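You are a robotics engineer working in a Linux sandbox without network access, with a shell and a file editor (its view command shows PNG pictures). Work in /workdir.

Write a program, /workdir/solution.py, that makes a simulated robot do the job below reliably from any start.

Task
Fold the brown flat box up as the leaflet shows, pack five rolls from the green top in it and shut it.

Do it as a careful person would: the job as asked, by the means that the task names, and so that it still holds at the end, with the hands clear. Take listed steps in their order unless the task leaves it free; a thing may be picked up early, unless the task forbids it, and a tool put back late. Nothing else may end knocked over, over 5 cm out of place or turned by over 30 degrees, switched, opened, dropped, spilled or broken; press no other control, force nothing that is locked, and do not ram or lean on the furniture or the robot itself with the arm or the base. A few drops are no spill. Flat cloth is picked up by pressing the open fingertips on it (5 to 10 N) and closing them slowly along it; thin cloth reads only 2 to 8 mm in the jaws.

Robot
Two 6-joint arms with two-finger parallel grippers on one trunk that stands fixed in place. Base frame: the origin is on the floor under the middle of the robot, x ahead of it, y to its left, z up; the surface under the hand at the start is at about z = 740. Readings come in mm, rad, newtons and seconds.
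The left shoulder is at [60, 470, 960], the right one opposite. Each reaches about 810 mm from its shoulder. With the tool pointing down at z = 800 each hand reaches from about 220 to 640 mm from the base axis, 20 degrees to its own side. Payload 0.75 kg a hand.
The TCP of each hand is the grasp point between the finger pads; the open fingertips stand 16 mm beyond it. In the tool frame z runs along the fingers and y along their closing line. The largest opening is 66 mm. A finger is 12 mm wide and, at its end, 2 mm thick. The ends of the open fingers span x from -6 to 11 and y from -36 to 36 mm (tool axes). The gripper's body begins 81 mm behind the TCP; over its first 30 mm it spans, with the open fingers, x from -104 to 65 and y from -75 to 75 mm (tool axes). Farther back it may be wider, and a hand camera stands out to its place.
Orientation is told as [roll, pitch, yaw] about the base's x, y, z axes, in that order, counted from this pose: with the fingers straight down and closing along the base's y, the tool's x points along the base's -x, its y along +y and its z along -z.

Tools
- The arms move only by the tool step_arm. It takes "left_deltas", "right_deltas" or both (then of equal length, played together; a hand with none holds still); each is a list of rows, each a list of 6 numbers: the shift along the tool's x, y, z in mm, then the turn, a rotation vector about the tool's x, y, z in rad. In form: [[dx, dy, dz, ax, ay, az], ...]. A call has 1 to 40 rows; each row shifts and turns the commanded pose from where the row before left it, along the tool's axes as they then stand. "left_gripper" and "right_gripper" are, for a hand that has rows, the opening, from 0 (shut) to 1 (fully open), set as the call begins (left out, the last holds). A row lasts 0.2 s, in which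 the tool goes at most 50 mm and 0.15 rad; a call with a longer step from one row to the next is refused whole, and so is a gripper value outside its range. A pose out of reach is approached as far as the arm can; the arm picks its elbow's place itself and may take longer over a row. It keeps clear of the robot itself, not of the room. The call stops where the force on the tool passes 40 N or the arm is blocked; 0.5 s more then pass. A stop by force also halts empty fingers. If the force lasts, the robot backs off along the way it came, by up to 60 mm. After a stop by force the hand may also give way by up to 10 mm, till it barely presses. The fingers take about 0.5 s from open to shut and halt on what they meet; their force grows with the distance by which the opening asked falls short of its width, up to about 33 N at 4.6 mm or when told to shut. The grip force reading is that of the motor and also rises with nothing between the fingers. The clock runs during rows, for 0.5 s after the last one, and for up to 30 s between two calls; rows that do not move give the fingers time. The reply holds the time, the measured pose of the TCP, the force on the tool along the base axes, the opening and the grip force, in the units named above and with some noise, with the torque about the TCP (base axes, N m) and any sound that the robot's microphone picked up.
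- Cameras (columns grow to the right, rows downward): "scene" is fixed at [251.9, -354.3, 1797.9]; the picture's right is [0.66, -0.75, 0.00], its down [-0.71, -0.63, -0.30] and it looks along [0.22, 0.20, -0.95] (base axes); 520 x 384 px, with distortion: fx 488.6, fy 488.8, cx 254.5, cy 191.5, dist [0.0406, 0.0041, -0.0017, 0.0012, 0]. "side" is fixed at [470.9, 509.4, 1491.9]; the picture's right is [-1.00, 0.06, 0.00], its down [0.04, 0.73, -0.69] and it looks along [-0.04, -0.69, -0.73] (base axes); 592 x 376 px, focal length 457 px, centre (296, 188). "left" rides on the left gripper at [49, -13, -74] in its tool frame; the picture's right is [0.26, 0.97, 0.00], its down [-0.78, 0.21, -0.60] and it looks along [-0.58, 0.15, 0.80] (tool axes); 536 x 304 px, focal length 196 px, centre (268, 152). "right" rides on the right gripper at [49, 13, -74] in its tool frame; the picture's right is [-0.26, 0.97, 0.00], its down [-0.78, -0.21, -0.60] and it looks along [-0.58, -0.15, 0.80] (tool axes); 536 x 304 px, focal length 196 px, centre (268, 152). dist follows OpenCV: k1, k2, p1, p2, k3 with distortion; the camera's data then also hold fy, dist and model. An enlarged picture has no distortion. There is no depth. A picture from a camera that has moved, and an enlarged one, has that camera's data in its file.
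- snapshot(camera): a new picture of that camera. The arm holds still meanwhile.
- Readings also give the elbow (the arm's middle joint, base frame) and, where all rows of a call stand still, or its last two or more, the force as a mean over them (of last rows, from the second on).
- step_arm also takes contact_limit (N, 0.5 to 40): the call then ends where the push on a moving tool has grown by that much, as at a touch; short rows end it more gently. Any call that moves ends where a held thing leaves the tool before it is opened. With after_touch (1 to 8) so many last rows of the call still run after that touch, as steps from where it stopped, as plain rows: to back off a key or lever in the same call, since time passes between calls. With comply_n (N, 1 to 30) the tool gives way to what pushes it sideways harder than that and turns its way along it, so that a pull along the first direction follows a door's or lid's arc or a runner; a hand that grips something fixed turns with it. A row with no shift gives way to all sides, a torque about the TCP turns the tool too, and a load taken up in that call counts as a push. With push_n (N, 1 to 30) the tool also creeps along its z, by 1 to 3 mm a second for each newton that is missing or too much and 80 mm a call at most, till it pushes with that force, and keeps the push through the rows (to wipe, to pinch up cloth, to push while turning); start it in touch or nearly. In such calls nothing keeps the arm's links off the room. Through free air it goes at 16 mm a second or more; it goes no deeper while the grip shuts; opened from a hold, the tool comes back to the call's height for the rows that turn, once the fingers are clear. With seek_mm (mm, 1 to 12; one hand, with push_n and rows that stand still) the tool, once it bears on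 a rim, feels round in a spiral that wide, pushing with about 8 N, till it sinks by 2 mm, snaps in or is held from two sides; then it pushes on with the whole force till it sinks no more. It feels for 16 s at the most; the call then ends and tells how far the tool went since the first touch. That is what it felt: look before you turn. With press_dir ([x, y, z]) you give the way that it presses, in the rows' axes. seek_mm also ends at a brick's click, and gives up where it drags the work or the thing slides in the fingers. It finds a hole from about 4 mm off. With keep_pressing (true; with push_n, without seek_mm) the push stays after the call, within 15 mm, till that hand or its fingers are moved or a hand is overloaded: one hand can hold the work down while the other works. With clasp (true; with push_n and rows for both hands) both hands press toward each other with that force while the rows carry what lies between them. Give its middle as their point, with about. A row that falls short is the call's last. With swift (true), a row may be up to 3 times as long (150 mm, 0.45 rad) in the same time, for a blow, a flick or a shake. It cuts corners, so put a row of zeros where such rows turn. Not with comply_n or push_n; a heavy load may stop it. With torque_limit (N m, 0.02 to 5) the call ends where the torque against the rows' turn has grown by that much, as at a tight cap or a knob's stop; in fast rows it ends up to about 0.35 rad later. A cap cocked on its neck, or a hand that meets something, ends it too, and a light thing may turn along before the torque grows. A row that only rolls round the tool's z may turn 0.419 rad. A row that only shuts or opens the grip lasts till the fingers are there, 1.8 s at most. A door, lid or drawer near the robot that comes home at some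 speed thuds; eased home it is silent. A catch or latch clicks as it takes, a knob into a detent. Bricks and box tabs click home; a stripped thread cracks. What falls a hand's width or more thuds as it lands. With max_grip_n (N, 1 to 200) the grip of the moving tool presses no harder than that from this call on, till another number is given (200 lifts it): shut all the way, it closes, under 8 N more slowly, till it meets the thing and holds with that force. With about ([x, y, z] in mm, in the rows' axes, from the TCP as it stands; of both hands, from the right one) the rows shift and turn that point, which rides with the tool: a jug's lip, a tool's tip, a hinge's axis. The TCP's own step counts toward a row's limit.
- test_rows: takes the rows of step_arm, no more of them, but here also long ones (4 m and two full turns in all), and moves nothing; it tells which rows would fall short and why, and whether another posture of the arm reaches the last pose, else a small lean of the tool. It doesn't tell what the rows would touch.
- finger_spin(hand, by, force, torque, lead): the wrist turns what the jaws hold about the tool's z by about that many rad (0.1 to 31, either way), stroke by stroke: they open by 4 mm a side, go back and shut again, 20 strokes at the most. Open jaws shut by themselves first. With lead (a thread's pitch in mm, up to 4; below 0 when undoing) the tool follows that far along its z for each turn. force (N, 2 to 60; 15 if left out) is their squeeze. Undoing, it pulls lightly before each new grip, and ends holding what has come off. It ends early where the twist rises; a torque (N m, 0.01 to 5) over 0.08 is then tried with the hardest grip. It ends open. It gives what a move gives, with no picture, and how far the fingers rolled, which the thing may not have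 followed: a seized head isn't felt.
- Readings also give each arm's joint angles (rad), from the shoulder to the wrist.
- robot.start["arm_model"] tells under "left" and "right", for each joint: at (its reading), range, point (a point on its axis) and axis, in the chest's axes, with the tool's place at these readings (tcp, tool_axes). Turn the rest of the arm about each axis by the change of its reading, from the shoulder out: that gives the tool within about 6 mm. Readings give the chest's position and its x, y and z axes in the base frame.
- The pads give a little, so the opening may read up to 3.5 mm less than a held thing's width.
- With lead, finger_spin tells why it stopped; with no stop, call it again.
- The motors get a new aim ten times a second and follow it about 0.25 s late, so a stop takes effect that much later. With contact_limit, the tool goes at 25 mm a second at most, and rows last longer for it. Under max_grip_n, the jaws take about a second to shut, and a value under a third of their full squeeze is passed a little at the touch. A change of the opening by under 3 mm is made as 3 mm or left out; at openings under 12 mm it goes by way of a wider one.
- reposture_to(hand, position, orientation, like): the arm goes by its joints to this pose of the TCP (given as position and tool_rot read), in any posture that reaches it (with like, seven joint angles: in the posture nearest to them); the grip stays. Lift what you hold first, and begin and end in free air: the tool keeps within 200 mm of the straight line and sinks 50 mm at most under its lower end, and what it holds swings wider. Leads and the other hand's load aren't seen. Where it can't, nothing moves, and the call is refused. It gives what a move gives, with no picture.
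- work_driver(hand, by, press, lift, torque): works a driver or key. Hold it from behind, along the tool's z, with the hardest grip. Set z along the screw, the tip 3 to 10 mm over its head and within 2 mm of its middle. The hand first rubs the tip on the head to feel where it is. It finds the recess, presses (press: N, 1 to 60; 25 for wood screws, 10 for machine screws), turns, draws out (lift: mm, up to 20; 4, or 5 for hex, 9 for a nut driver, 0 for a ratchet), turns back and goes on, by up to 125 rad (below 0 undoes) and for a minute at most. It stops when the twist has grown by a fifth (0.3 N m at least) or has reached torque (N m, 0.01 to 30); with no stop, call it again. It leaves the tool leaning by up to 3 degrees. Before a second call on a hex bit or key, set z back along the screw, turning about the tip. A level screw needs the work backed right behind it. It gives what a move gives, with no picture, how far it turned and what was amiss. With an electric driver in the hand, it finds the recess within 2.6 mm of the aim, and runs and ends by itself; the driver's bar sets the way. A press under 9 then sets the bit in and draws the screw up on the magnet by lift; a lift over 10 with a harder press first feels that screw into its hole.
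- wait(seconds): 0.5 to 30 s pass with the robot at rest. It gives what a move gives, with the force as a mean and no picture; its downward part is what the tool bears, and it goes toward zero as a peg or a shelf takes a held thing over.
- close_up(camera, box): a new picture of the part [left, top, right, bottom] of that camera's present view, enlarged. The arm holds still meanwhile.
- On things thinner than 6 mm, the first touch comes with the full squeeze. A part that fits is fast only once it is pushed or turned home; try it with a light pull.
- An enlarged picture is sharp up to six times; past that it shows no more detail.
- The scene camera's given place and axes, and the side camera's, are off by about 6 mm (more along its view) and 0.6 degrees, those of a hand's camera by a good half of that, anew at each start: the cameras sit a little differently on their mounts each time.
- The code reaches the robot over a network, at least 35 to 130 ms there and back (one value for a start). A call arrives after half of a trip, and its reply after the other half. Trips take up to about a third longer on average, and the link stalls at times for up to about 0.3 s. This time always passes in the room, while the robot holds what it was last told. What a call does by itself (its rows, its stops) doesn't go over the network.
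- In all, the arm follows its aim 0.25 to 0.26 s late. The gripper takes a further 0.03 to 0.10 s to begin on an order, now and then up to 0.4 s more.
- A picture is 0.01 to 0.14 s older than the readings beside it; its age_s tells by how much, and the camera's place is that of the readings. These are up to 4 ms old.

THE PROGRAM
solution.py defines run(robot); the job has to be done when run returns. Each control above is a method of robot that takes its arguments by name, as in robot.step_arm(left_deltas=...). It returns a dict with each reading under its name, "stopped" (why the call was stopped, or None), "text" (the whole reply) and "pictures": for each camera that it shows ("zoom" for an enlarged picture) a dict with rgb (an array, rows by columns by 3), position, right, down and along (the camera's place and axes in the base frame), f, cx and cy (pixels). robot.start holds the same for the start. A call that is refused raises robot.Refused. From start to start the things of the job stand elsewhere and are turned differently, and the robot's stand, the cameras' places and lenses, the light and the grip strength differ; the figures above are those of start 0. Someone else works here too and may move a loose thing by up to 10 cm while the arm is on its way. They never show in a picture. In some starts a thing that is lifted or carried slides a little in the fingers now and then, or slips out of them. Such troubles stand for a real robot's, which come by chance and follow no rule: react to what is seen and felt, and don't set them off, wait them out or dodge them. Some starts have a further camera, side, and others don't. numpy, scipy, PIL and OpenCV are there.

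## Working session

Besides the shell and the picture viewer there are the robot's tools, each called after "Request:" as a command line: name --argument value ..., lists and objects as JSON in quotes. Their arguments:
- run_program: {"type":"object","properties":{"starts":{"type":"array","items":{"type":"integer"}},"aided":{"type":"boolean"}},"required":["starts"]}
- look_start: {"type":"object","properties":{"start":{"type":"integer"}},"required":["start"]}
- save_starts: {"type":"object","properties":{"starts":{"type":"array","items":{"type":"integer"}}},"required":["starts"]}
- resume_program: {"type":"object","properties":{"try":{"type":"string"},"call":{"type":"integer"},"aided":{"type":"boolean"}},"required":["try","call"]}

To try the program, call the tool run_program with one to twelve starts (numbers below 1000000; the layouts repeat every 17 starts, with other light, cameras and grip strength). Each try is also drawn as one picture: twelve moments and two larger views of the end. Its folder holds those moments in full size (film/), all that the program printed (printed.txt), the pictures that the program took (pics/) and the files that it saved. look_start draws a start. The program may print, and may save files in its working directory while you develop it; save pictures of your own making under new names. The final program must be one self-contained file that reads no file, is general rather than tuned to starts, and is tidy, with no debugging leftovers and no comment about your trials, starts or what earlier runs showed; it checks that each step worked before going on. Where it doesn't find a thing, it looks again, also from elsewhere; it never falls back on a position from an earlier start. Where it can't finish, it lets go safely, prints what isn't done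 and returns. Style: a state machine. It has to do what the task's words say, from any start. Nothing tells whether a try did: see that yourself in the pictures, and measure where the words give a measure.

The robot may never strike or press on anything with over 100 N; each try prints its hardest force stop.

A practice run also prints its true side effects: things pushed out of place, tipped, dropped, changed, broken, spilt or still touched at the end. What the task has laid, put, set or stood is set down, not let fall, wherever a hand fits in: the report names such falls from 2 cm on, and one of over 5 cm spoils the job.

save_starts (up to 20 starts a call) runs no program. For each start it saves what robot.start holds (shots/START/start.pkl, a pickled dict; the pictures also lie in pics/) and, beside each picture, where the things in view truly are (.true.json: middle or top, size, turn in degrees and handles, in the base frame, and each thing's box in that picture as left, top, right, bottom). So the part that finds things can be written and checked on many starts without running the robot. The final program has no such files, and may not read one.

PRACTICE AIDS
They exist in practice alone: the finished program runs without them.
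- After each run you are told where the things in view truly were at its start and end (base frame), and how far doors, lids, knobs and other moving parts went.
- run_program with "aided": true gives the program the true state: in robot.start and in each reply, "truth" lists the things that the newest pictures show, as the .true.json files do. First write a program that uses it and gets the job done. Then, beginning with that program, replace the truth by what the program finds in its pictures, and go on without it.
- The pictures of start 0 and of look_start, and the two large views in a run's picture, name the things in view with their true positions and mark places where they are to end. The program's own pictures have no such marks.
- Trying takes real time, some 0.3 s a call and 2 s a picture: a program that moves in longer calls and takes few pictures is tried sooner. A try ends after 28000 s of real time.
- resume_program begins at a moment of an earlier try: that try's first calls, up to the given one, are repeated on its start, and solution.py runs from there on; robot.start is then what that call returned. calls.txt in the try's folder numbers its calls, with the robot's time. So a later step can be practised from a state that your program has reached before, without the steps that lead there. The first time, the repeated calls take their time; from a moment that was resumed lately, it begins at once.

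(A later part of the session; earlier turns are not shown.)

```bash
cd /workdir; cat src/3_world.py src/4_rig.py src/5_moves.py
```

```text
# ----------------------------------------------------------------------------------------------------------- world

PLACE = slice(0, 3)
FOLDS = slice(3, 17)
FIXED_CAMERA = {"scene": slice(17, 23), "side": slice(23, 29)}
JOINT_OFFSET = {"left": slice(29, 35), "right": slice(35, 41)}
PLAY = {"left": slice(41, 47), "right": slice(47, 53)}
MOUNT_TURN = {"left": slice(53, 56), "right": slice(56, 59)}
PLAY_SIGMA = vec(0.6, 0.6, 0.6, 0.002, 0.002, 0.002)


def fold_index(name):
    return FOLDS.start + HINGES.index(name)


class World:
    """Kalman estimate of the box's place and folds, of the arms' joint offsets and of the cameras' mounts."""

    def __init__(self):
        self.x, sigma = np.zeros(59), np.zeros(59)
        sigma[PLACE], sigma[FOLDS] = (30, 30, 0.1), 0.05
        for part in FIXED_CAMERA.values():
            sigma[part] = (6, 6, 10, 0.01, 0.01, 0.01)
        for hand in SHOULDER:
            sigma[JOINT_OFFSET[hand]] = (0.015, 0.015, 0.02, 0.04, 0.04, 0.04)
            sigma[PLAY[hand]], sigma[MOUNT_TURN[hand]] = PLAY_SIGMA, 0.005
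        self.cov = np.diag(sigma ** 2)

    def box(self, x=None):
        return on_table(*(self.x if x is None else x)[PLACE])

    def folds(self, x=None):
        return dict(zip(HINGES, (self.x if x is None else x)[FOLDS]))

    def fold(self, name):
        return self.x[fold_index(name)]

    def reset(self, index, value, sigma):
        self.x[index] = value
        self.cov[index, :] = self.cov[:, index] = 0
        self.cov[index, index] = sigma ** 2

    def expect(self, folds, sigma):
        for name, angle in folds.items():
            self.reset(fold_index(name), angle, sigma)

    def loosen(self, mm, degrees):
        self.cov[PLACE, PLACE] += np.diag(vec(mm, mm, math.radians(degrees)) ** 2)

    def moved_to(self, box):
        self.x[PLACE] = *box[:2, 3], math.radians(bearing(box[:, 0]))
        self.loosen(8, 3)

    def tool(self, hand, q, x=None):
        return arm_frames(hand, q + (self.x if x is None else x)[JOINT_OFFSET[hand]])[-1]

    def camera(self, view, x=None):
        x = self.x if x is None else x
        if view.name in FIXED_CAMERA:
            return view.given @ nudge(x[FIXED_CAMERA[view.name]])
        return (self.tool(view.name, view.joints, x) @ nudge(x[PLAY[view.name]])
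                @ about(TIP, turn(x[MOUNT_TURN[view.name]])) @ view.mount)

    def box_in(self, view, x=None):
        return inverse(self.camera(view, x)) @ self.box(x)

    def fit(self, view, x, reaches, panels):
        """The estimate and its covariance after fitting these panels' outline from x on; None without enough of it."""
        parts = [PLACE, FOLDS] + [table[view.name] for table in (FIXED_CAMERA, JOINT_OFFSET, PLAY, MOUNT_TURN)
                                  if view.name in table]
        steps, prior = np.diag(np.sqrt(np.diag(self.cov)) * 1e-3), np.linalg.inv(self.cov)
        for reach in reaches:
            placed, frames = self.box_in(view, x), panel_frames(self.folds(x))
            outline = Outline(view, placed, frames, reach, panels)
            if outline.count < 12:
                return None
            misfit, jac = outline.misfit(placed, frames), np.zeros((outline.count, len(x)))
            for part in parts:
                for i in range(part.start, part.stop):
                    y = x + steps[i]
                    moved = (placed, panel_frames(self.folds(y))) if part is FOLDS else (self.box_in(view, y), frames)
                    jac[:, i] = (outline.misfit(*moved) - misfit) / steps[i, i]
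            x, info = robust_step(misfit, jac, x, self.x, prior, max(reach / 4, 0.4), 0.5)
        cov = np.linalg.inv(info)
        return x, (cov + cov.T) / 2

    def see(self, view, options=(), reach=12):
        """Takes in a picture of the box, choosing among the options for unsure folds; tells whether the model fits it."""
        if view.name in PLAY:
            for i, sigma in enumerate(PLAY_SIGMA):
                self.reset(PLAY[view.name].start + i, 0.0, sigma)
        steady = [name for name in PANELS if not options or name not in carried_by(options[0])]
        x = (self.fit(view, self.x, [r for r in (40, 24, 12, 6) if r <= reach], steady) or [self.x])[0].copy()
        if options:
            chosen = best_folds(view, self.box_in(view, x), self.folds(x), options)
            self.expect(chosen, 4.0)
            for name, angle in chosen.items():
                x[fold_index(name)] = angle
        fitted = self.fit(view, x, (5, 3, 2, 1.5), PANELS)
        if not fitted or outline_clash(view, self.box_in(view, fitted[0]), panel_frames(self.folds(fitted[0]))) > 0.25:
            return False
        self.x, self.cov = fitted
        view.pose = self.camera(view)
        return True
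# ------------------------------------------------------------------------------------------------------------ arms

LEVER = vec(450, 450, 350, 200, 200, 40)
STIFFNESS = vec(43, 265, 227, 10.4, 37, 10.4) * 1e3
FULL_GRIP = 200


def pose_read(reading, hand):
    rot = Rotation.from_euler("xyz", reading[hand + "_tool_rot"]).as_matrix() @ DOWN
    return frame(rot, reading[hand + "_position"])


def row_of(a, b):
    d = inverse(a) @ b
    return [float(x) for x in (*d[:3, 3], *rotvec_of(d[:3, :3]))]


class Hand:
    """One arm with its gripper and camera. It is led by its joints, ahead of them by what their friction takes."""

    def __init__(self, name, robot, world):
        self.name, self.robot, self.world = name, robot, world
        self.read(robot.start)
        self.learned = {1: np.zeros(6), -1: np.zeros(6)}
        self.carrying = False
        self.heard = ""
        self.start_here()
        picture = robot.start["pictures"][name]
        self.given_mount, self.fitted_mount = inverse(self.reading) @ View(name, picture).given, None
        self.view(picture)

    def read(self, reading):
        self.reading = pose_read(reading, self.name)
        listed = np.delete(reading[self.name + "_joint angles"], 2)
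        q = joints_for(self.name, self.reading, listed)
        self.q = listed if q is None or abs(listed[4]) < 0.1 else q
        self.width = reading[self.name + "_width"]
        self.squeeze = reading[self.name + "_grasp_force"]

    def start_here(self):
        self.sent, self.aim = self.reading, self.q.copy()
        self.way, self.lag, self.run_up, self.press = np.zeros(6), np.zeros(6), np.zeros(6), 0.0

    def drop_plans(self):
        """Forgets what was planned and not played."""
        commanded = joints_for(self.name, self.sent, self.q)
        self.aim, self.press, self.carrying = self.q.copy(), 0.0, False
        self.lag = np.zeros(6) if commanded is None else np.clip(self.q - commanded, -0.03, 0.03)

    @property
    def pose(self):
        return self.world.tool(self.name, self.q)

    @property
    def goal(self):
        return self.world.tool(self.name, self.aim)

    def joints(self, pose):
        offset = self.world.x[JOINT_OFFSET[self.name]]
        q = joints_for(self.name, pose, self.aim + offset)
        if q is None:
            raise Setback(f"a pose is out of the {self.name} hand's reach")
        return q - offset

    def wrist_turn(self, pose):
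        """How far the last joint is turned at a pose; large where it is out of reach."""
        q = joints_for(self.name, pose)
        return 9.0 if q is None else abs(q[5])

    def friction_lag(self, q, way):
        behind = apply(arm_frames(self.name, q)[-1], vec(0, 0, -90))
        reach = np.linalg.norm((behind - SHOULDER[self.name])[:2])
        forward = vec(-4, -17, -6, -3, -7, -4) * 1e-3 + self.learned[1]
        backward = vec(3, max(12 + 0.1 * (reach - 280), 12), 10, 4, 3, 3) * 1e-3 + self.learned[-1]
        return np.where(way > 0, forward, backward)

    def plan(self, poses, step=30.0, twist=0.11, press=0.0, at=0.0):
        """Commands that carry the tool through true poses, at last pressing down with a point of its closing line."""
        commands, self.run_up = [], np.zeros(6)
        poses = spaced([self.goal] + list(poses), step, twist)
        for pose, push in zip(poses, np.linspace(self.press, press, len(poses) + 1)[1:]):
            q = self.joints(pose)
            dq = q - self.aim
            way = np.where(np.abs(dq) < 1e-6, self.way, np.sign(dq))
            self.run_up = np.where(way == self.way, self.run_up, 0) + np.abs(dq)
            self.lag += np.clip(self.friction_lag(q, way) - self.lag, -8 * np.abs(dq), 8 * np.abs(dq))
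            self.aim, self.way = q, way
            wrench = np.concatenate([-push * EZ, np.cross(pose[:3, :3] @ (TIP + at * EY), -push * EZ)])
            lead = jacobian(self.name, q).T @ wrench / STIFFNESS
            lead[1] *= np.interp(self.lag[1], (-0.01, 0.02), (1.0, 1.35))
            commands.append(arm_frames(self.name, q - self.lag + lead)[-1])
        self.press = press
        return commands

    def correction(self):
        """The next command that takes up what is left of the joints' misses."""
        miss = self.aim - self.q
        for j in np.flatnonzero(np.abs(miss) * LEVER > 0.5):
            way = np.sign(miss[j])
            ahead = self.q[j] - (self.aim[j] - self.lag[j])
            usual = self.friction_lag(self.aim, np.full(6, way))[j]
            if way != self.way[j] or way * (ahead - usual) > 0.004:
                self.lag[j] = usual + way * 0.002
            else:
                self.lag[j] -= 0.8 * miss[j]
            self.way[j] = way
        return arm_frames(self.name, self.aim - self.lag)[-1]

    def send(self, commands, width=None, grip=None):
        """Plays commands, with an opening in mm and a limit on the grip in N."""
        orders = {} if grip is None else {"max_grip_n": grip}
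        if width is not None:
            orders[self.name + "_gripper"] = float(np.clip(width / OPEN, 0, 1))
        while commands:
            commands = spaced([self.sent] + commands, 48, 0.14)
            part, commands = commands[:40], commands[40:]
            orders[self.name + "_deltas"] = [row_of(a, b) for a, b in zip([self.sent] + part, part)]
            reply = self.robot.step_arm(**orders)
            self.read(reply)
            self.sent, self.heard = part[-1], self.heard + str(reply.get("heard", ""))
            if any("out of reach" in key for key in reply):
                self.reset_commands(reply)
                raise Setback(f"the {self.name} hand fell short of a pose")
            if reply["stopped"]:
                row = re.search(r"row (\d+)", reply["stopped"])
                if "left the tool" in reply["stopped"] and row and not self.carrying:
                    self.sent, commands = self.reading, part[int(row.group(1)) - 1:] + commands
                else:
                    self.start_here()
                    raise Setback(reply["stopped"])

    def reset_commands(self, reply):
        """Makes the commanded pose that of the readings again."""
        self.start_here()
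        self.read(self.robot.reposture_to(hand=self.name, position=list(reply[self.name + "_position"]),
                                          orientation=list(reply[self.name + "_tool_rot"])))

    def push(self, poses, width=None, grip=None, settle=0, tolerance=1.0, **way):
        """Goes through poses, in touch with something or not, and corrects the last up to `settle` times."""
        self.send(self.plan(poses, **way), width, grip)
        self.settle(settle, tolerance)

    def move(self, poses, width=None, grip=None, settle=0, tolerance=1.0, **way):
        """Goes through poses in free air, and learns from the miss how the joints lag."""
        self.send(self.plan(poses, **way), width, grip)
        for j in np.flatnonzero(self.run_up > 0.02):
            self.learned[int(self.way[j])][j] += 0.4 * np.clip(self.q[j] - self.aim[j], -0.015, 0.015)
        self.settle(settle, tolerance)

    def settle(self, times, tolerance):
        for _ in range(times):
            mm, degrees = apart(self.goal @ shift(*TIP), self.pose @ shift(*TIP))
            if mm < tolerance and degrees < tolerance / 2:
                return
            self.send([self.correction()])

    def set_width(self, width, rows=2, grip=None):
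        self.send([self.sent] * rows, width, grip)

    def travel(self, goal, width=None, above=110.0, then=(), **way):
        """Goes up, across and down to a pose, turning the wrist the way that keeps it off its stops."""
        a, b = self.pose, goal.copy()
        a[2, 3], b[2, 3] = max(a[2, 3], TABLE_Z + above), max(b[2, 3], TABLE_Z + above)
        a, b = (pose if (near := within_reach(self.name, pose, 600)) is None else near for pose in (a, b))
        qa = self.joints(a) + self.world.x[JOINT_OFFSET[self.name]]
        qb = joints_for(self.name, b)
        if qb is None:
            raise Setback(f"a pose is out of the {self.name} hand's reach")
        if abs(qb[3]) > 2:
            qb = joints_for(self.name, b, np.zeros(6))
        path = [frame(arm_frames(self.name, qa + k * (qb - qa))[-1][:3, :3], a[:3, 3] + k * (b - a)[:3, 3])
                for k in np.linspace(0, 1, 7)]
        path = [pose if (near := within_reach(self.name, pose, 601)) is None else near for pose in path]
        grip = None if self.carrying else FULL_GRIP
        self.move(path + [goal, *then], width, grip, step=45, twist=0.13, **way)

    def view(self, picture):
        view = View(self.name, picture)
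        if self.fitted_mount is None and self.width > OPEN - 4:
            self.fitted_mount = fit_mount(view, self.given_mount, self.width)
        q = joints_for(self.name, view.given @ inverse(self.given_mount), self.q)
        view.joints = self.q.copy() if q is None or abs(self.q[4]) < 0.1 else q
        view.mount = self.given_mount if self.fitted_mount is None else self.fitted_mount
        view.pose = self.world.camera(view)
        return view

    def look(self):
        return self.view(self.robot.snapshot(camera=self.name)["pictures"][self.name])


class Across:
    """Poses of a hand whose jaws close across one of the box's creases, in that crease's frame."""

    def __init__(self, hand, name, along=0.0, lean=0.0):
        self.hand, self.local, self.lean = hand, crease_frame(name, along), lean
        turns = {}
        for self.side in (1, -1):
            upright = within_reach(hand.name, self.inner(vec(0, 0, 20), 0, OPEN, 0))
            turns[self.side] = 9.0 if upright is None else hand.wrist_turn(upright)
        self.side = min(turns, key=turns.get)

    @property
    def frame(self):
        return self.hand.world.box() @ self.local

    def inner(self, point, roll, width, lean=None):
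        """With the inner fingertip at a point, and the closing line rolled up on the flap's side."""
        s = self.side
        rot = turn_deg(-EY, roll) @ turn_deg(EX, self.lean if lean is None else lean)
        rot = rot @ np.column_stack([s * EY, s * EX, -EZ])
        return self.frame @ frame(rot, point - rot @ (TIP - s * width / 2 * EY))

    def middle(self, point, roll, width, lean=None):
        return self.inner(point - width / 2 * xz(roll), roll, width, lean)

    def outer(self, point, roll, width=OPEN, lean=None):
        return self.inner(point - width * xz(roll), roll, width, lean)

    def inner_tip(self):
        return apply(inverse(self.frame) @ self.hand.pose, TIP - self.side * self.hand.width / 2 * EY)
# ----------------------------------------------------------------------------------------------------------- moves

HALF = CARD / 2
PRESSED = -0.5
MOST_ROLL = 47.0
PAD_SLOPE = 5.0
BACK_SLOPE = 24.7
FLAP_ALONG = {"near side": 0, "far side": -45, "near wing": -227, "far wing": -245, "tuck": 0}


def up(mm):
    return shift(0, 0, mm)


def span(length, pin, fold, roll):
    """With the inner fingertip `pin` before the crease: the opening at which the outer finger meets the flap, and
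    how far up its pad the flap's edge is."""
    over = length * sin(fold - roll) - pin * sin(roll) - HALF * cos(roll)
    if fold - roll > 90 - PAD_SLOPE:
        return (pin * sin(fold) + HALF + HALF * cos(fold)) / sin(fold - roll), over
    reach = (length * cos(fold) + pin) * cos(roll) + (length * sin(fold) - HALF) * sin(roll)
    return reach + HALF * sin(fold - roll) - sin(PAD_SLOPE) * over, over


def rest_after(fold):
    """Where a crease springs back to from a fold."""
    return max(0.59 * (fold - 15), 0.0)


class FlapPass:
    """One pass of one hand over a flap: the inner finger pins the card, the outer one rolls the flap up and over."""

    def __init__(self, across, name):
        self.across, self.hand, self.name = across, across.hand, name
        self.length = FLAP_LENGTH[name]
        self.start = max(self.hand.world.fold(name), 0.0)
        extent = span(self.length, 0, self.start, 0)[0]
        self.pin = min(61 - extent, 12 if self.start < 8 else 0.8 * self.length)
        self.width = min(extent + self.pin + 5, OPEN)
        self.roll = np.interp(self.start, (6, 10, 30), (-2.4, -1.5, 1))

    def over(self, height=None):
        if height is None:
            height = max(self.length * sin(self.start) + 14, 30)
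        return self.across.inner(vec(-self.pin, 0, height), self.roll, self.width)

    def lean(self):
        """The lean along the crease that keeps the wrist from lying straight as the hand rolls."""
        def bend(lean):
            poses = (self.across.inner(vec(-20, 0, 30), roll, 2, lean) for roll in range(25, 53, 7))
            return min(0.4, *(0 if (q := joints_for(self.hand.name, pose)) is None else q[4] for pose in poses))
        return max((0, 10, -10), key=lambda lean: bend(lean) - abs(lean) * 1e-3)

    def land(self):
        hand, share = self.hand, np.interp(self.start, (6, 10, 30), (0.25, 0.45, 0.5))
        hand.move([self.over()], settle=1)
        hand.move([self.over(5)], step=15, settle=2, tolerance=0.8)
        hand.send(hand.plan([self.over(0)], 4, 0.1)
                  + hand.plan([self.over(PRESSED)], 0.3, 0.1, 14, -self.across.side * self.width * share))

    def fold(self, last):
        """Folds the flap toward `last` as far as this hold allows; gives how far that is."""
        hand, across, length, start = self.hand, self.across, self.length, self.start
        side, lean = across.side, self.lean()
        outward = unit((across.frame[:3, 3] - SHOULDER[hand.name])[:2]) @ across.frame[:2, 0]
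        press = np.interp(outward, (-0.7, 0, 0.7), (12, 15, 19))
        tip, pin, pull, first = self.pin, self.pin, 0.0, []
        if start < 38:
            hand.set_width(self.width - 14, rows=1, grip=8)
            tip, pin, pull = -across.inner_tip()[0], hand.width + 0.5 - span(length, 0, start, 0)[0], 3.0
            first = hand.plan([across.inner(vec(-tip - pull, 0, PRESSED), self.roll, hand.width)], 2, 0.025,
                              press, -side * hand.width / 4)
        over = span(length, pin, start, 0)[1]
        rolls = np.linspace(0, MOST_ROLL, 48)
        folds = [a + min(math.degrees(math.asin(min((over + pin * sin(a) + HALF * cos(a)) / length, 1))), 80)
                 for a in rolls]
        end = last if folds[-1] - MOST_ROLL > 43 else min(folds[-1], last)
        pad = MOST_ROLL + PAD_SLOPE
        while span(length, pin, end, MOST_ROLL)[0] < 3 or (
                end > 140 and (length * cos(end) + pin) * cos(pad) + (length * sin(end) - HALF) * sin(pad) < 0):
            end -= 1

        def at(fold):
            roll = np.interp(fold, folds, rolls)
            width = span(length, pin, fold, roll)[0]
            point = vec(-tip - pull * (1 + min((fold - start) / 40, 1)), 0, PRESSED)
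            return across.inner(point, roll, width, lean * np.clip((roll - 12) / 20, 0, 1)), width

        stops = np.linspace(start, end, math.ceil((end - start) / 22) + 1)
        for a, b in zip(stops, stops[1:]):
            width = at(b)[1]
            path = hand.plan([at(fold)[0] for fold in np.linspace(a, b, 4)[1:]], 4, 0.035 if a < 25 else 0.06,
                             press, -side * width / 2)
            hand.send(first + path, max(width - (6 if b < 100 else 1.5), 0), 9 if b < 70 else 13)
            first = []
        tip, pull = -across.inner_tip()[0], 0.0
        if end > 100:
            pose, width = at((end + max(rest_after(end), start)) / 2)
            hand.push([pose], width + 1, step=8, twist=0.1, press=7, at=-side * width / 2)
        hand.send(hand.plan([across.inner(vec(-tip, 0, PRESSED), 18, 60)], 25, 0.14, 3, -side * 30)
                  + hand.plan([across.inner(vec(-tip, 0, 2), 5, OPEN)], 10, 0.14)
                  + hand.plan([across.inner(vec(-tip, 0, length + 12), 4, OPEN)], 25, 0.1), OPEN, FULL_GRIP)
        return end


SHUT_FINGERS = np.array([(x * (4.65 + (0.22 if x > 0 else 0.35) * t), y * (3.1 + 0.46 * t), -t)
                         for x in (-1, 1) for y in (-1, 1) for t in range(0, 61, 3)])


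def ear_pose(hand, name, fold, height, spin, gap=0.0):
    """Shut fingers against the outer face of an ear that stands at this fold, leaning away from the other hand."""
    s, e = (1 if "far" in name else -1), (1 if "front" in name else -1)

    def way(angle):
        return vec(-s * sin(angle), e * cos(angle), 0)

    point, normal = vec(s * 106.5, e * 78.2, height) + 45 * way(fold), way(fold - 90)
    box = hand.world.box()
    lean = turn_deg(EY, -s * np.interp(fold, (70, 140), (0, 16)))
    pose = box @ about(point, lean) @ pointing(point, -90 * e, 24, spin)
    pose = within_reach(hand.name, pose, 578)
    if pose is None:
        raise Setback(f"the {name} is out of reach")
    fingers = SHUT_FINGERS @ (inverse(box) @ pose)[:3, :3].T
    clear = (-fingers[fingers[:, 2] + height < WALL] @ normal).max(initial=8.0)
    return frame(pos=box[:3, :3] @ normal * (clear + HALF + gap)) @ pose


def lip_point(front, lip, r, off=0.0):
    """A point on the outer face of the rim and inner wall, r from the rim's crease (the front crease's frame)."""
    return (WALL * xz(front) + RIM * xz(front + min(0.75 * lip, 90)) + (r - RIM) * xz(front + lip)
            + (HALF + off) * xz(front + lip - 90))


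def front_folds(front, lip):
    rim = min(0.75 * lip, 82)
    return {"front": front, "rim": rim, "inner": lip - rim}


def side_pose(box, name, r, fold, out=0.0, lift=0.0):
    """The right hand astride a side wall, r from its crease, leaning to the back."""
    s = 1 if "far" in name else -1
    tip = vec(s * (106.5 + r * cos(fold) + out), -25, r * sin(fold) + lift)
    return box @ about(tip, turn_deg(EY, s * (90 - fold))) @ pointing(tip, 90, 25, 180)


def paddle(across, back, lid, at=134.0, width=OPEN):
    """The back of the inner finger under the lid, `at` from its crease."""
    roll = -45
    end = WALL * xz(back) + LID * xz(back + lid) + HALF * xz(back + lid - 90)
    tip = end - (LID - at) * xz(max(back + lid, 90 + BACK_SLOPE + roll))
    return across.inner(tip + 3.1 * xz(roll) * np.clip((160 - back - lid) / 50, 0, 1), roll, width)


def poke(across, y, z, roll=-50):
    """Shut fingertips that come from before the front wall, at a point of the box's middle plane."""
    return across.inner(vec(y - 81.6, 0, z - HALF) + 3.1 * xz(roll), roll, 0)


def tuck_face(rise, fold, r, off=0.0):
    """y and z of a point on the tuck flap's outer face, with the lid risen by an angle from shut."""
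    way = rise - fold
    return (vec(-81.6 + LID * cos(rise), 54.2 + LID * sin(rise)) + r * vec(cos(way), sin(way))
            + (HALF + off) * vec(-sin(way), cos(way)))


def roll_pose(point, toward, tilt, floor=TABLE_Z):
    return pointing(vec(*point, floor + 13), toward, tilt) @ shift(0, 0, 6)


def roll_hold(hand, point, others, tilts=range(0, 41, 4)):
    """Bearing and tilt at which a hand reaches a roll's place with its fingers clear of the other rolls, or None."""
    outward = bearing(point - SHOULDER[hand][:2])
    for tilt in tilts:
        for toward in outward + vec(0, 15, -15, 30, -30, 45, -45, 60, -60, 75, -75, 90):
            pose = roll_pose(point, toward, tilt)
            fingers = apply(pose, [(TIP[0], side * 39, 8) for side in (1, -1)])[:, :2]
            clear = all(np.linalg.norm(fingers - other, axis=1).min() > ROLL_RADIUS + 15 for other in others)
            if clear and np.linalg.norm(wrist_from_shoulder(hand, up(60) @ pose)) < 590:
                return toward, tilt
    return None
```

```bash
cd /workdir; sed -n 1,330p src/6_job.py
```

```text
# ------------------------------------------------------------------------------------------------------------- job

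PARKED = {"left": frame(DOWN, (300, 430, 1000)), "right": frame(DOWN, (300, -600, 1000))}
FOLDING_PLACE = on_table(414, -110)
PACKING_PLACE = on_table(395, 60)
ROLL_AREA = (220, -260), (700, 340)
ROLL_SEATS = (((52, -38), 90), ((-52, -38), 90), ((52, 30), 90), ((-52, 30), 90), ((0, -4), 0))
EARS = {end: [f"{side} {end} ear" for side in ("near", "far")] for end in ("back", "front")}
LOCKED = {**front_folds(90, 180), "near side": 89, "far side": 89, "near front ear": 90, "far front ear": 90}


def options_for(name, low=0, high=100):
    return [{name: fold} for fold in range(low, high + 1, 3)]


class Job:
    """The state machine. Each state does one step, checks it and gives the next state."""

    def __init__(self, robot):
        self.robot, self.world = robot, World()
        self.left, self.right = (Hand(name, robot, self.world) for name in ("left", "right"))
        self.scene = View("scene", robot.start["pictures"]["scene"])
        self.rolls, self.green, self.packed = [], None, []
        self.pinning = None
        self.clicks = 0

    # ---- looking

    def park(self, *hands):
        for hand in hands or (self.left, self.right):
            if apart(hand.goal, PARKED[hand.name])[0] > 20:
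                hand.travel(PARKED[hand.name], OPEN, above=230)

    def scene_view(self, points=None):
        """A picture from the scene camera, enlarged to the part that holds the points if there are any."""
        if points is None:
            picture = self.robot.snapshot(camera="scene")["pictures"]["scene"]
        else:
            self.scene.pose = self.world.camera(self.scene)
            at = self.scene.project(points)
            part = np.clip([*at.min(0), *at.max(0)], 0, [*self.scene.size] * 2)
            picture = self.robot.close_up(camera="scene", box=[int(v) for v in part])["pictures"]["zoom"]
        view = View("scene", picture)
        view.pose = self.world.camera(view)
        return view

    def locate(self, yaws):
        """Finds the box anywhere in the scene camera's picture."""
        self.park()
        view = self.scene_view()
        near = self.world.x[:2] if self.world.x[:2].any() else vec(450, -200)
        place, quality = find_box(view, self.world.folds(), near, yaws)
        if quality < 0.3:
            raise Setback("the box is not in the picture")
        for index, (value, sigma) in enumerate(zip(place, (20, 20, 0.06))):
            self.world.reset(index, value, sigma)
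        self.world.see(view)

    def observe(self, hand, options=(), slack=4.0):
        """Looks at the box with a hand's camera; it may have slid by about `slack` since the last look."""
        self.world.loosen(slack, slack / 4)
        view = hand.look()
        if not (self.world.see(view, options) or self.world.see(view, options, reach=40)):
            raise Setback("the box does not look as expected")

    def look_from(self, hand, pose, options=(), slack=4.0, above=110):
        pose = within_reach(hand.name, pose)
        if pose is None:
            raise Setback("the box is out of reach")
        hand.travel(pose, OPEN, above)
        self.observe(hand, options, slack)

    def calibrate(self, hand, centre, views):
        """Looks at the box in several postures, which tells how far off the arm's joints read."""
        for offset, toward, tilt, spin in views:
            tip = apply(self.world.box(), centre) + offset
            back = unit((SHOULDER[hand.name] - tip) * (1, 1, 0))
            while np.linalg.norm(wrist_from_shoulder(hand.name, pointing(tip, toward, tilt, spin))) > 585:
                tip = tip + 10 * back
            self.look_from(hand, pointing(tip, toward, tilt, spin), slack=0.3)

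    def list_rolls(self):
        """Finds the rolls on the green top and maps where the top is free."""
        self.park(self.left)
        view = self.scene_view(level_grid(*ROLL_AREA, 60, TABLE_Z).reshape(-1, 3))
        self.rolls = [roll for roll in find_rolls(view, *ROLL_AREA) if not self.in_box(roll)]
        grid = level_grid(*ROLL_AREA, 5, TABLE_Z)
        card, seen = view.from_above(view.card, grid)
        green = (card < -0.3) & seen
        for roll in self.rolls:
            green |= np.linalg.norm(grid[..., :2] - roll, axis=2) < ROLL_RADIUS + 14
        green = cv2.morphologyEx(green.astype(np.uint8), cv2.MORPH_CLOSE, np.ones((3, 3), np.uint8))
        margin = 5 * cv2.distanceTransform(green, cv2.DIST_L2, 5)
        self.green = [grid[margin > least][:, :2] for least in (ROLL_RADIUS + 8, ROLL_RADIUS - 5)]

    def in_box(self, point):
        return (np.abs(apply(inverse(self.world.box()), vec(*point, 0))[:2]) < (106, 81)).all()

    # ---- holding and shifting the box

    def pin(self, hand):
        """Holds the base down with a hand's open fingertips, leaning away from the other hand."""
        if self.pinning is hand:
            return
        self.unpin()
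        y, toward = (-30, 90) if hand is self.right else (45, -70)

        def pose(height):
            return self.world.box() @ pointing(vec(0, y, height + 2.3), toward, 30, 180)

        hand.travel(pose(85), 50)
        self.observe(hand)
        hand.move([pose(10)], step=25, settle=1)
        self.pinning = hand
        hand.send(hand.plan([pose(2)], 4, 0.1) + hand.plan([pose(1)], 0.3, 0.1, 22))

    def unpin(self):
        hand, self.pinning = self.pinning, None
        if hand:
            start = hand.goal
            hand.send(hand.plan([up(5) @ start], 2, 0.1) + hand.plan([up(95) @ start], 30, 0.1))

    def drag(self, by):
        """Shifts the flat blank with the fingertips pressed on it."""
        hand = self.right

        def pose(height):
            return self.world.box() @ pointing(vec(0, -40, height))

        self.look_from(hand, pose(70))
        hand.move([pose(10)], step=20)
        moved = frame(pos=by)
        hand.send(hand.plan([pose(2)], 4, 0.1) + hand.plan([pose(1)], 0.5, 0.1, 10)
                  + hand.plan([moved @ pose(1)], 15, 0.05, 10) + hand.plan([moved @ pose(5)], 2, 0.1)
                  + hand.plan([moved @ pose(80)], 30, 0.1))
        self.world.moved_to(moved @ self.world.box())
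        self.observe(hand, slack=10)

    def bring(self, goal, mm=14, degrees=4):
        """Slides the box by its near side wall until it stands at the goal."""
        hand = self.right
        for _ in range(3):
            distance, angle = apart(self.world.box(), goal)
            if distance < mm and angle < degrees:
                return
            self.unpin()
            self.park(self.left)
            across, fold = Across(hand, "near side"), max(self.world.fold("near side"), 84)

            def pose(width, lift=0.0):
                return up(lift) @ across.middle(36 * xz(fold) - HALF * EZ, fold - 90, width)

            hand.travel(pose(40, 45), 40)
            self.observe(hand)
            hand.move([pose(40)], step=15, settle=1)
            hand.push([pose(2)], 0)
            start = self.world.box()
            path = [between(start, goal, k) @ inverse(start) @ pose(2, 1.5) for k in np.linspace(0, 1, 6)]
            hand.push(path + [up(-1.5) @ path[-1]], step=20, twist=0.06)
            self.world.moved_to(goal)
            hand.set_width(40, rows=1)
            hand.move([pose(40, 70)])
            self.observe(hand, slack=8)
        raise Setback("the box does not come to its place")

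    def hold_front(self, along, lean):
        """Takes the locked front wall in the left hand's jaws."""
        hand = self.left
        across = Across(hand, "front", along, lean)
        hand.travel(across.middle(vec(-3.5, 0, 75), 0, 36), 36)
        self.observe(hand)
        hand.move([across.middle(vec(-3.5, 0, 14), 0, 36)], step=15, settle=1)
        hand.set_width(0)
        if not 5 < hand.width < 14:
            raise Setback("the front wall is not in the jaws")

    def let_front_go(self):
        self.left.set_width(34)
        self.left.move([up(65) @ self.left.goal])

    # ---- folding

    def fold_flap(self, name, enough, last):
        """Folds a flap over with the right hand, pass by pass, until it stays up by itself."""
        hand, reached = self.right, 0.0
        for _ in range(8):
            across = Across(hand, name, FLAP_ALONG[name])
            self.look_from(hand, across.inner(vec(-55, 0, 80), 0, OPEN) @ shift(45, 0, 0), options_for(name), 8)
            if self.world.fold(name) >= enough - (6 if reached > last - 5 else 0):
                return
            work = FlapPass(across, name)
            hand.move([work.over(70), work.over()], work.width)
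            self.observe(hand, slack=0.5)
            work = FlapPass(across, name)
            work.land()
            reached = work.fold(last)
            self.world.expect({name: max(rest_after(reached), work.start)}, 10)
        raise Setback(f"the {name} does not stay up")

    def sweep_ear(self, hand, name, last):
        """Turns an ear in with the shut fingers while the other hand holds the box."""
        first = max(self.world.fold(name) - 12, -5)
        height = 22
        spin = min((90, -90), key=lambda s: hand.wrist_turn(ear_pose(hand, name, 90, height, s)))

        def pose(fold, gap=0.0):
            return ear_pose(hand, name, fold, height, spin, gap)

        hand.travel(up(50) @ pose(first, 8), 0)
        self.observe(hand, slack=1)
        hand.move([pose(first, 8)], step=15, settle=1)
        hand.push([pose(fold) for fold in np.linspace(first, last, 12)], step=8)
        hand.push([pose(last + 6)], step=8)
        rest = rest_after(last)
        hand.push([pose(fold) for fold in np.linspace(last, rest - 12, 6)] + [up(50) @ pose(rest - 12)], step=15)
        self.world.expect({name: max(rest, first)}, 6)

    def look_at_front(self, above=110):
        """Gives the folds of the front wall and of its lip, the rim with the inner wall."""
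        across = Across(self.left, "front")
        options = [front_folds(front, lip) for front in range(0, 93, 6) for lip in range(0, 121, 8)]
        self.look_from(self.left, across.outer(vec(95, 0, 115), -20) @ shift(45, 0, 0),
                       options + [front_folds(90, 180)], above=above)
        return max(self.world.fold("front"), 0), max(self.world.fold("rim") + self.world.fold("inner"), 0)

    def lift_lip(self):
        """Wedges the outer finger under the lip's edge and turns the lip up."""
        hand = self.left
        across = Across(hand, "front")
        hand.travel(across.outer(vec(135, 0, 40), -20), OPEN)
        self.observe(hand, slack=0.5)
        hand.move([across.outer(vec(125, 0, 15), -20), across.outer(vec(118, 0, 4), -20)], step=12, settle=2)
        for out, step in ((116, 2), (104, 3)):
            hand.push([across.outer(vec(out, 0, PRESSED), -20)], step=step, press=3, at=across.side * OPEN / 2)

        def on_lip(r, fold, roll):
            return across.outer(WALL * EX + r * xz(fold), roll)

        hand.push([on_lip(51, fold, np.interp(fold, (20, 70), (-20, 0))) for fold in (5, 10, 15, 25, 35, 45, 55, 68)],
                  step=3)
        hand.push([on_lip(53, 50, -10), on_lip(62, 40, -15), on_lip(72, 30, -25), on_lip(85, 30, -25)], step=8)
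        self.world.expect(front_folds(0, 28), 10)

    def lift_front(self, front, lip):
        """Goes under the raised lip and carries the front wall upright."""
        hand = self.left
        across = Across(hand, "front")

        def outer(point):
            return across.outer(point, -35)

        depth = min((lip_point(front, lip, 57.5)[2] - 2) / sin(50), 32)
        path = [lip_point(front + b, l, 57.5) - depth * xz(max(front + b + l, 50)) for b, l in ((0, lip), (0, 35), (5, 50))]
        hand.travel(outer(path[0] + vec(45, 0, 25)), OPEN)
        hand.move([outer(path[0] + vec(20, 0, 1)), outer(path[0] + vec(4, 0, 0))], step=10, settle=1)
        rise = ((10, 45, 20), (20, 42, 14), (35, 38, 14), (50, 36, 14), (65, 36, 14), (80, 36, 14), (94, 36, 14))
        path += [lip_point(*stage) for stage in rise if stage[0] > front + 5]
        hand.push([outer(point) for point in path], step=5)
        back = lip_point(70, 30, 14), lip_point(50, 25, 14), lip_point(45, 22, 14, 25), lip_point(45, 22, 70, 45)
        hand.push([outer(point) for point in back], step=10)
        self.world.expect(front_folds(40, 24), 10)

    def hold_side(self, name, press=0):
        """Takes a side wall in the right hand's jaws and holds it a little past upright."""
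        hand, box = self.right, self.world.box()
        hand.move([up(max(TABLE_Z + 90 - hand.goal[2, 3], 0)) @ hand.goal, side_pose(box, name, 30, 90, 8, 45)],
                  44, FULL_GRIP, step=25)
        hand.move([side_pose(box, name, 30, 90, 8)], step=15, settle=1)
        hand.push([side_pose(box, name, 30, 90, 4)] + [side_pose(box, name, 30, 94)] * 2, 0)
        if press:
            hand.push([side_pose(box, name, 29.5, 94)], step=0.2, press=press)

    def let_side_go(self, name):
        hand, box = self.right, self.world.box()
        hand.push([side_pose(box, name, 30, 92)])
        hand.set_width(30, rows=1)
        hand.move([side_pose(box, name, 30, 90, 0, 50)])

    def roll_lip_over(self, front, lip):
        """Pushes the front wall up against the ears, sets the sides upright and squeezes the lip down inside."""
        hand = self.left
        across = Across(hand, "front", -35, -10)

        def pose(point, roll, width):
            return across.inner(point + 3 * xz(roll), roll, width)

        hand.travel(pose(lip_point(front, lip, 70, 50), -48, 40), 40, above=150)
        self.unpin()
        self.hold_side("near side", press=7)
        hand.move([pose(lip_point(front, lip, 38, 30), -48, 40), pose(lip_point(front, lip, 33, 8), -48, 40)],
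                  step=15, settle=1)
        for stages, width in ((((front, lip, -48), (max(front, 65), max(lip, 25), -42), (85, max(lip, 30), -36)), 40),
                              (((92, max(lip, 40), -32), (92, max(lip, 60), -30)), 50), (((92, 82, -28),), 50)):
            hand.push([pose(lip_point(b, l, 33), roll, width) for b, l, roll in stages], width,
                      step=4, settle=1, tolerance=2)
        self.let_side_go("near side")
        self.hold_side("far side")
        self.let_side_go("far side")
        self.world.expect({**LOCKED, **front_folds(90, 82)}, 3)
        self.observe(self.right)
        for fold, roll, r, press in ((92, -25, 38, 4), (112, -20, 40, 6), (130, -12, 43, 7), (145, -5, 47, 7),
                                     (156, 0, 51, 7), (168, 2, 52, 5), (180, 2, 52, 4)):
            point = lip_point(90, fold, r) + 3 * xz(roll) * np.clip((150 - fold) / 40, 0, 1)
            width = (HALF - point[0]) / cos(roll)
            hand.push([across.inner(point, roll, width)], width if fold < 180 else 0, FULL_GRIP, step=4, twist=0.06,
                      press=press, at=-across.side * width / 2 * (fold < 150))
        self.world.expect(LOCKED, 2)

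    def click_tabs(self):
        """Squeezes the two front walls together and rocks them until the tabs have clicked into the base."""
        hand = self.left
        across = Across(hand, "front", -40, -22)

        def pose(width, height, roll):
            return across.middle(vec(-3.5, 0, height), roll, width)

        if hand.heard.count("click") < 2:
            hand.set_width(36, grip=FULL_GRIP)
            hand.move([pose(36, 22, -6)], step=15, settle=1)
            hand.set_width(0, rows=3)
            for roll in (0, 5, 10, 15, 18):
                hand.push([pose(10, 22, roll)], twist=0.03, press=6)
                if hand.heard.count("click") >= 2:
                    break
        hand.push([pose(10, 22, 0)], press=2)
        hand.set_width(40)
        hand.move([pose(40, 80, 0)])

    # ---- rolls
```

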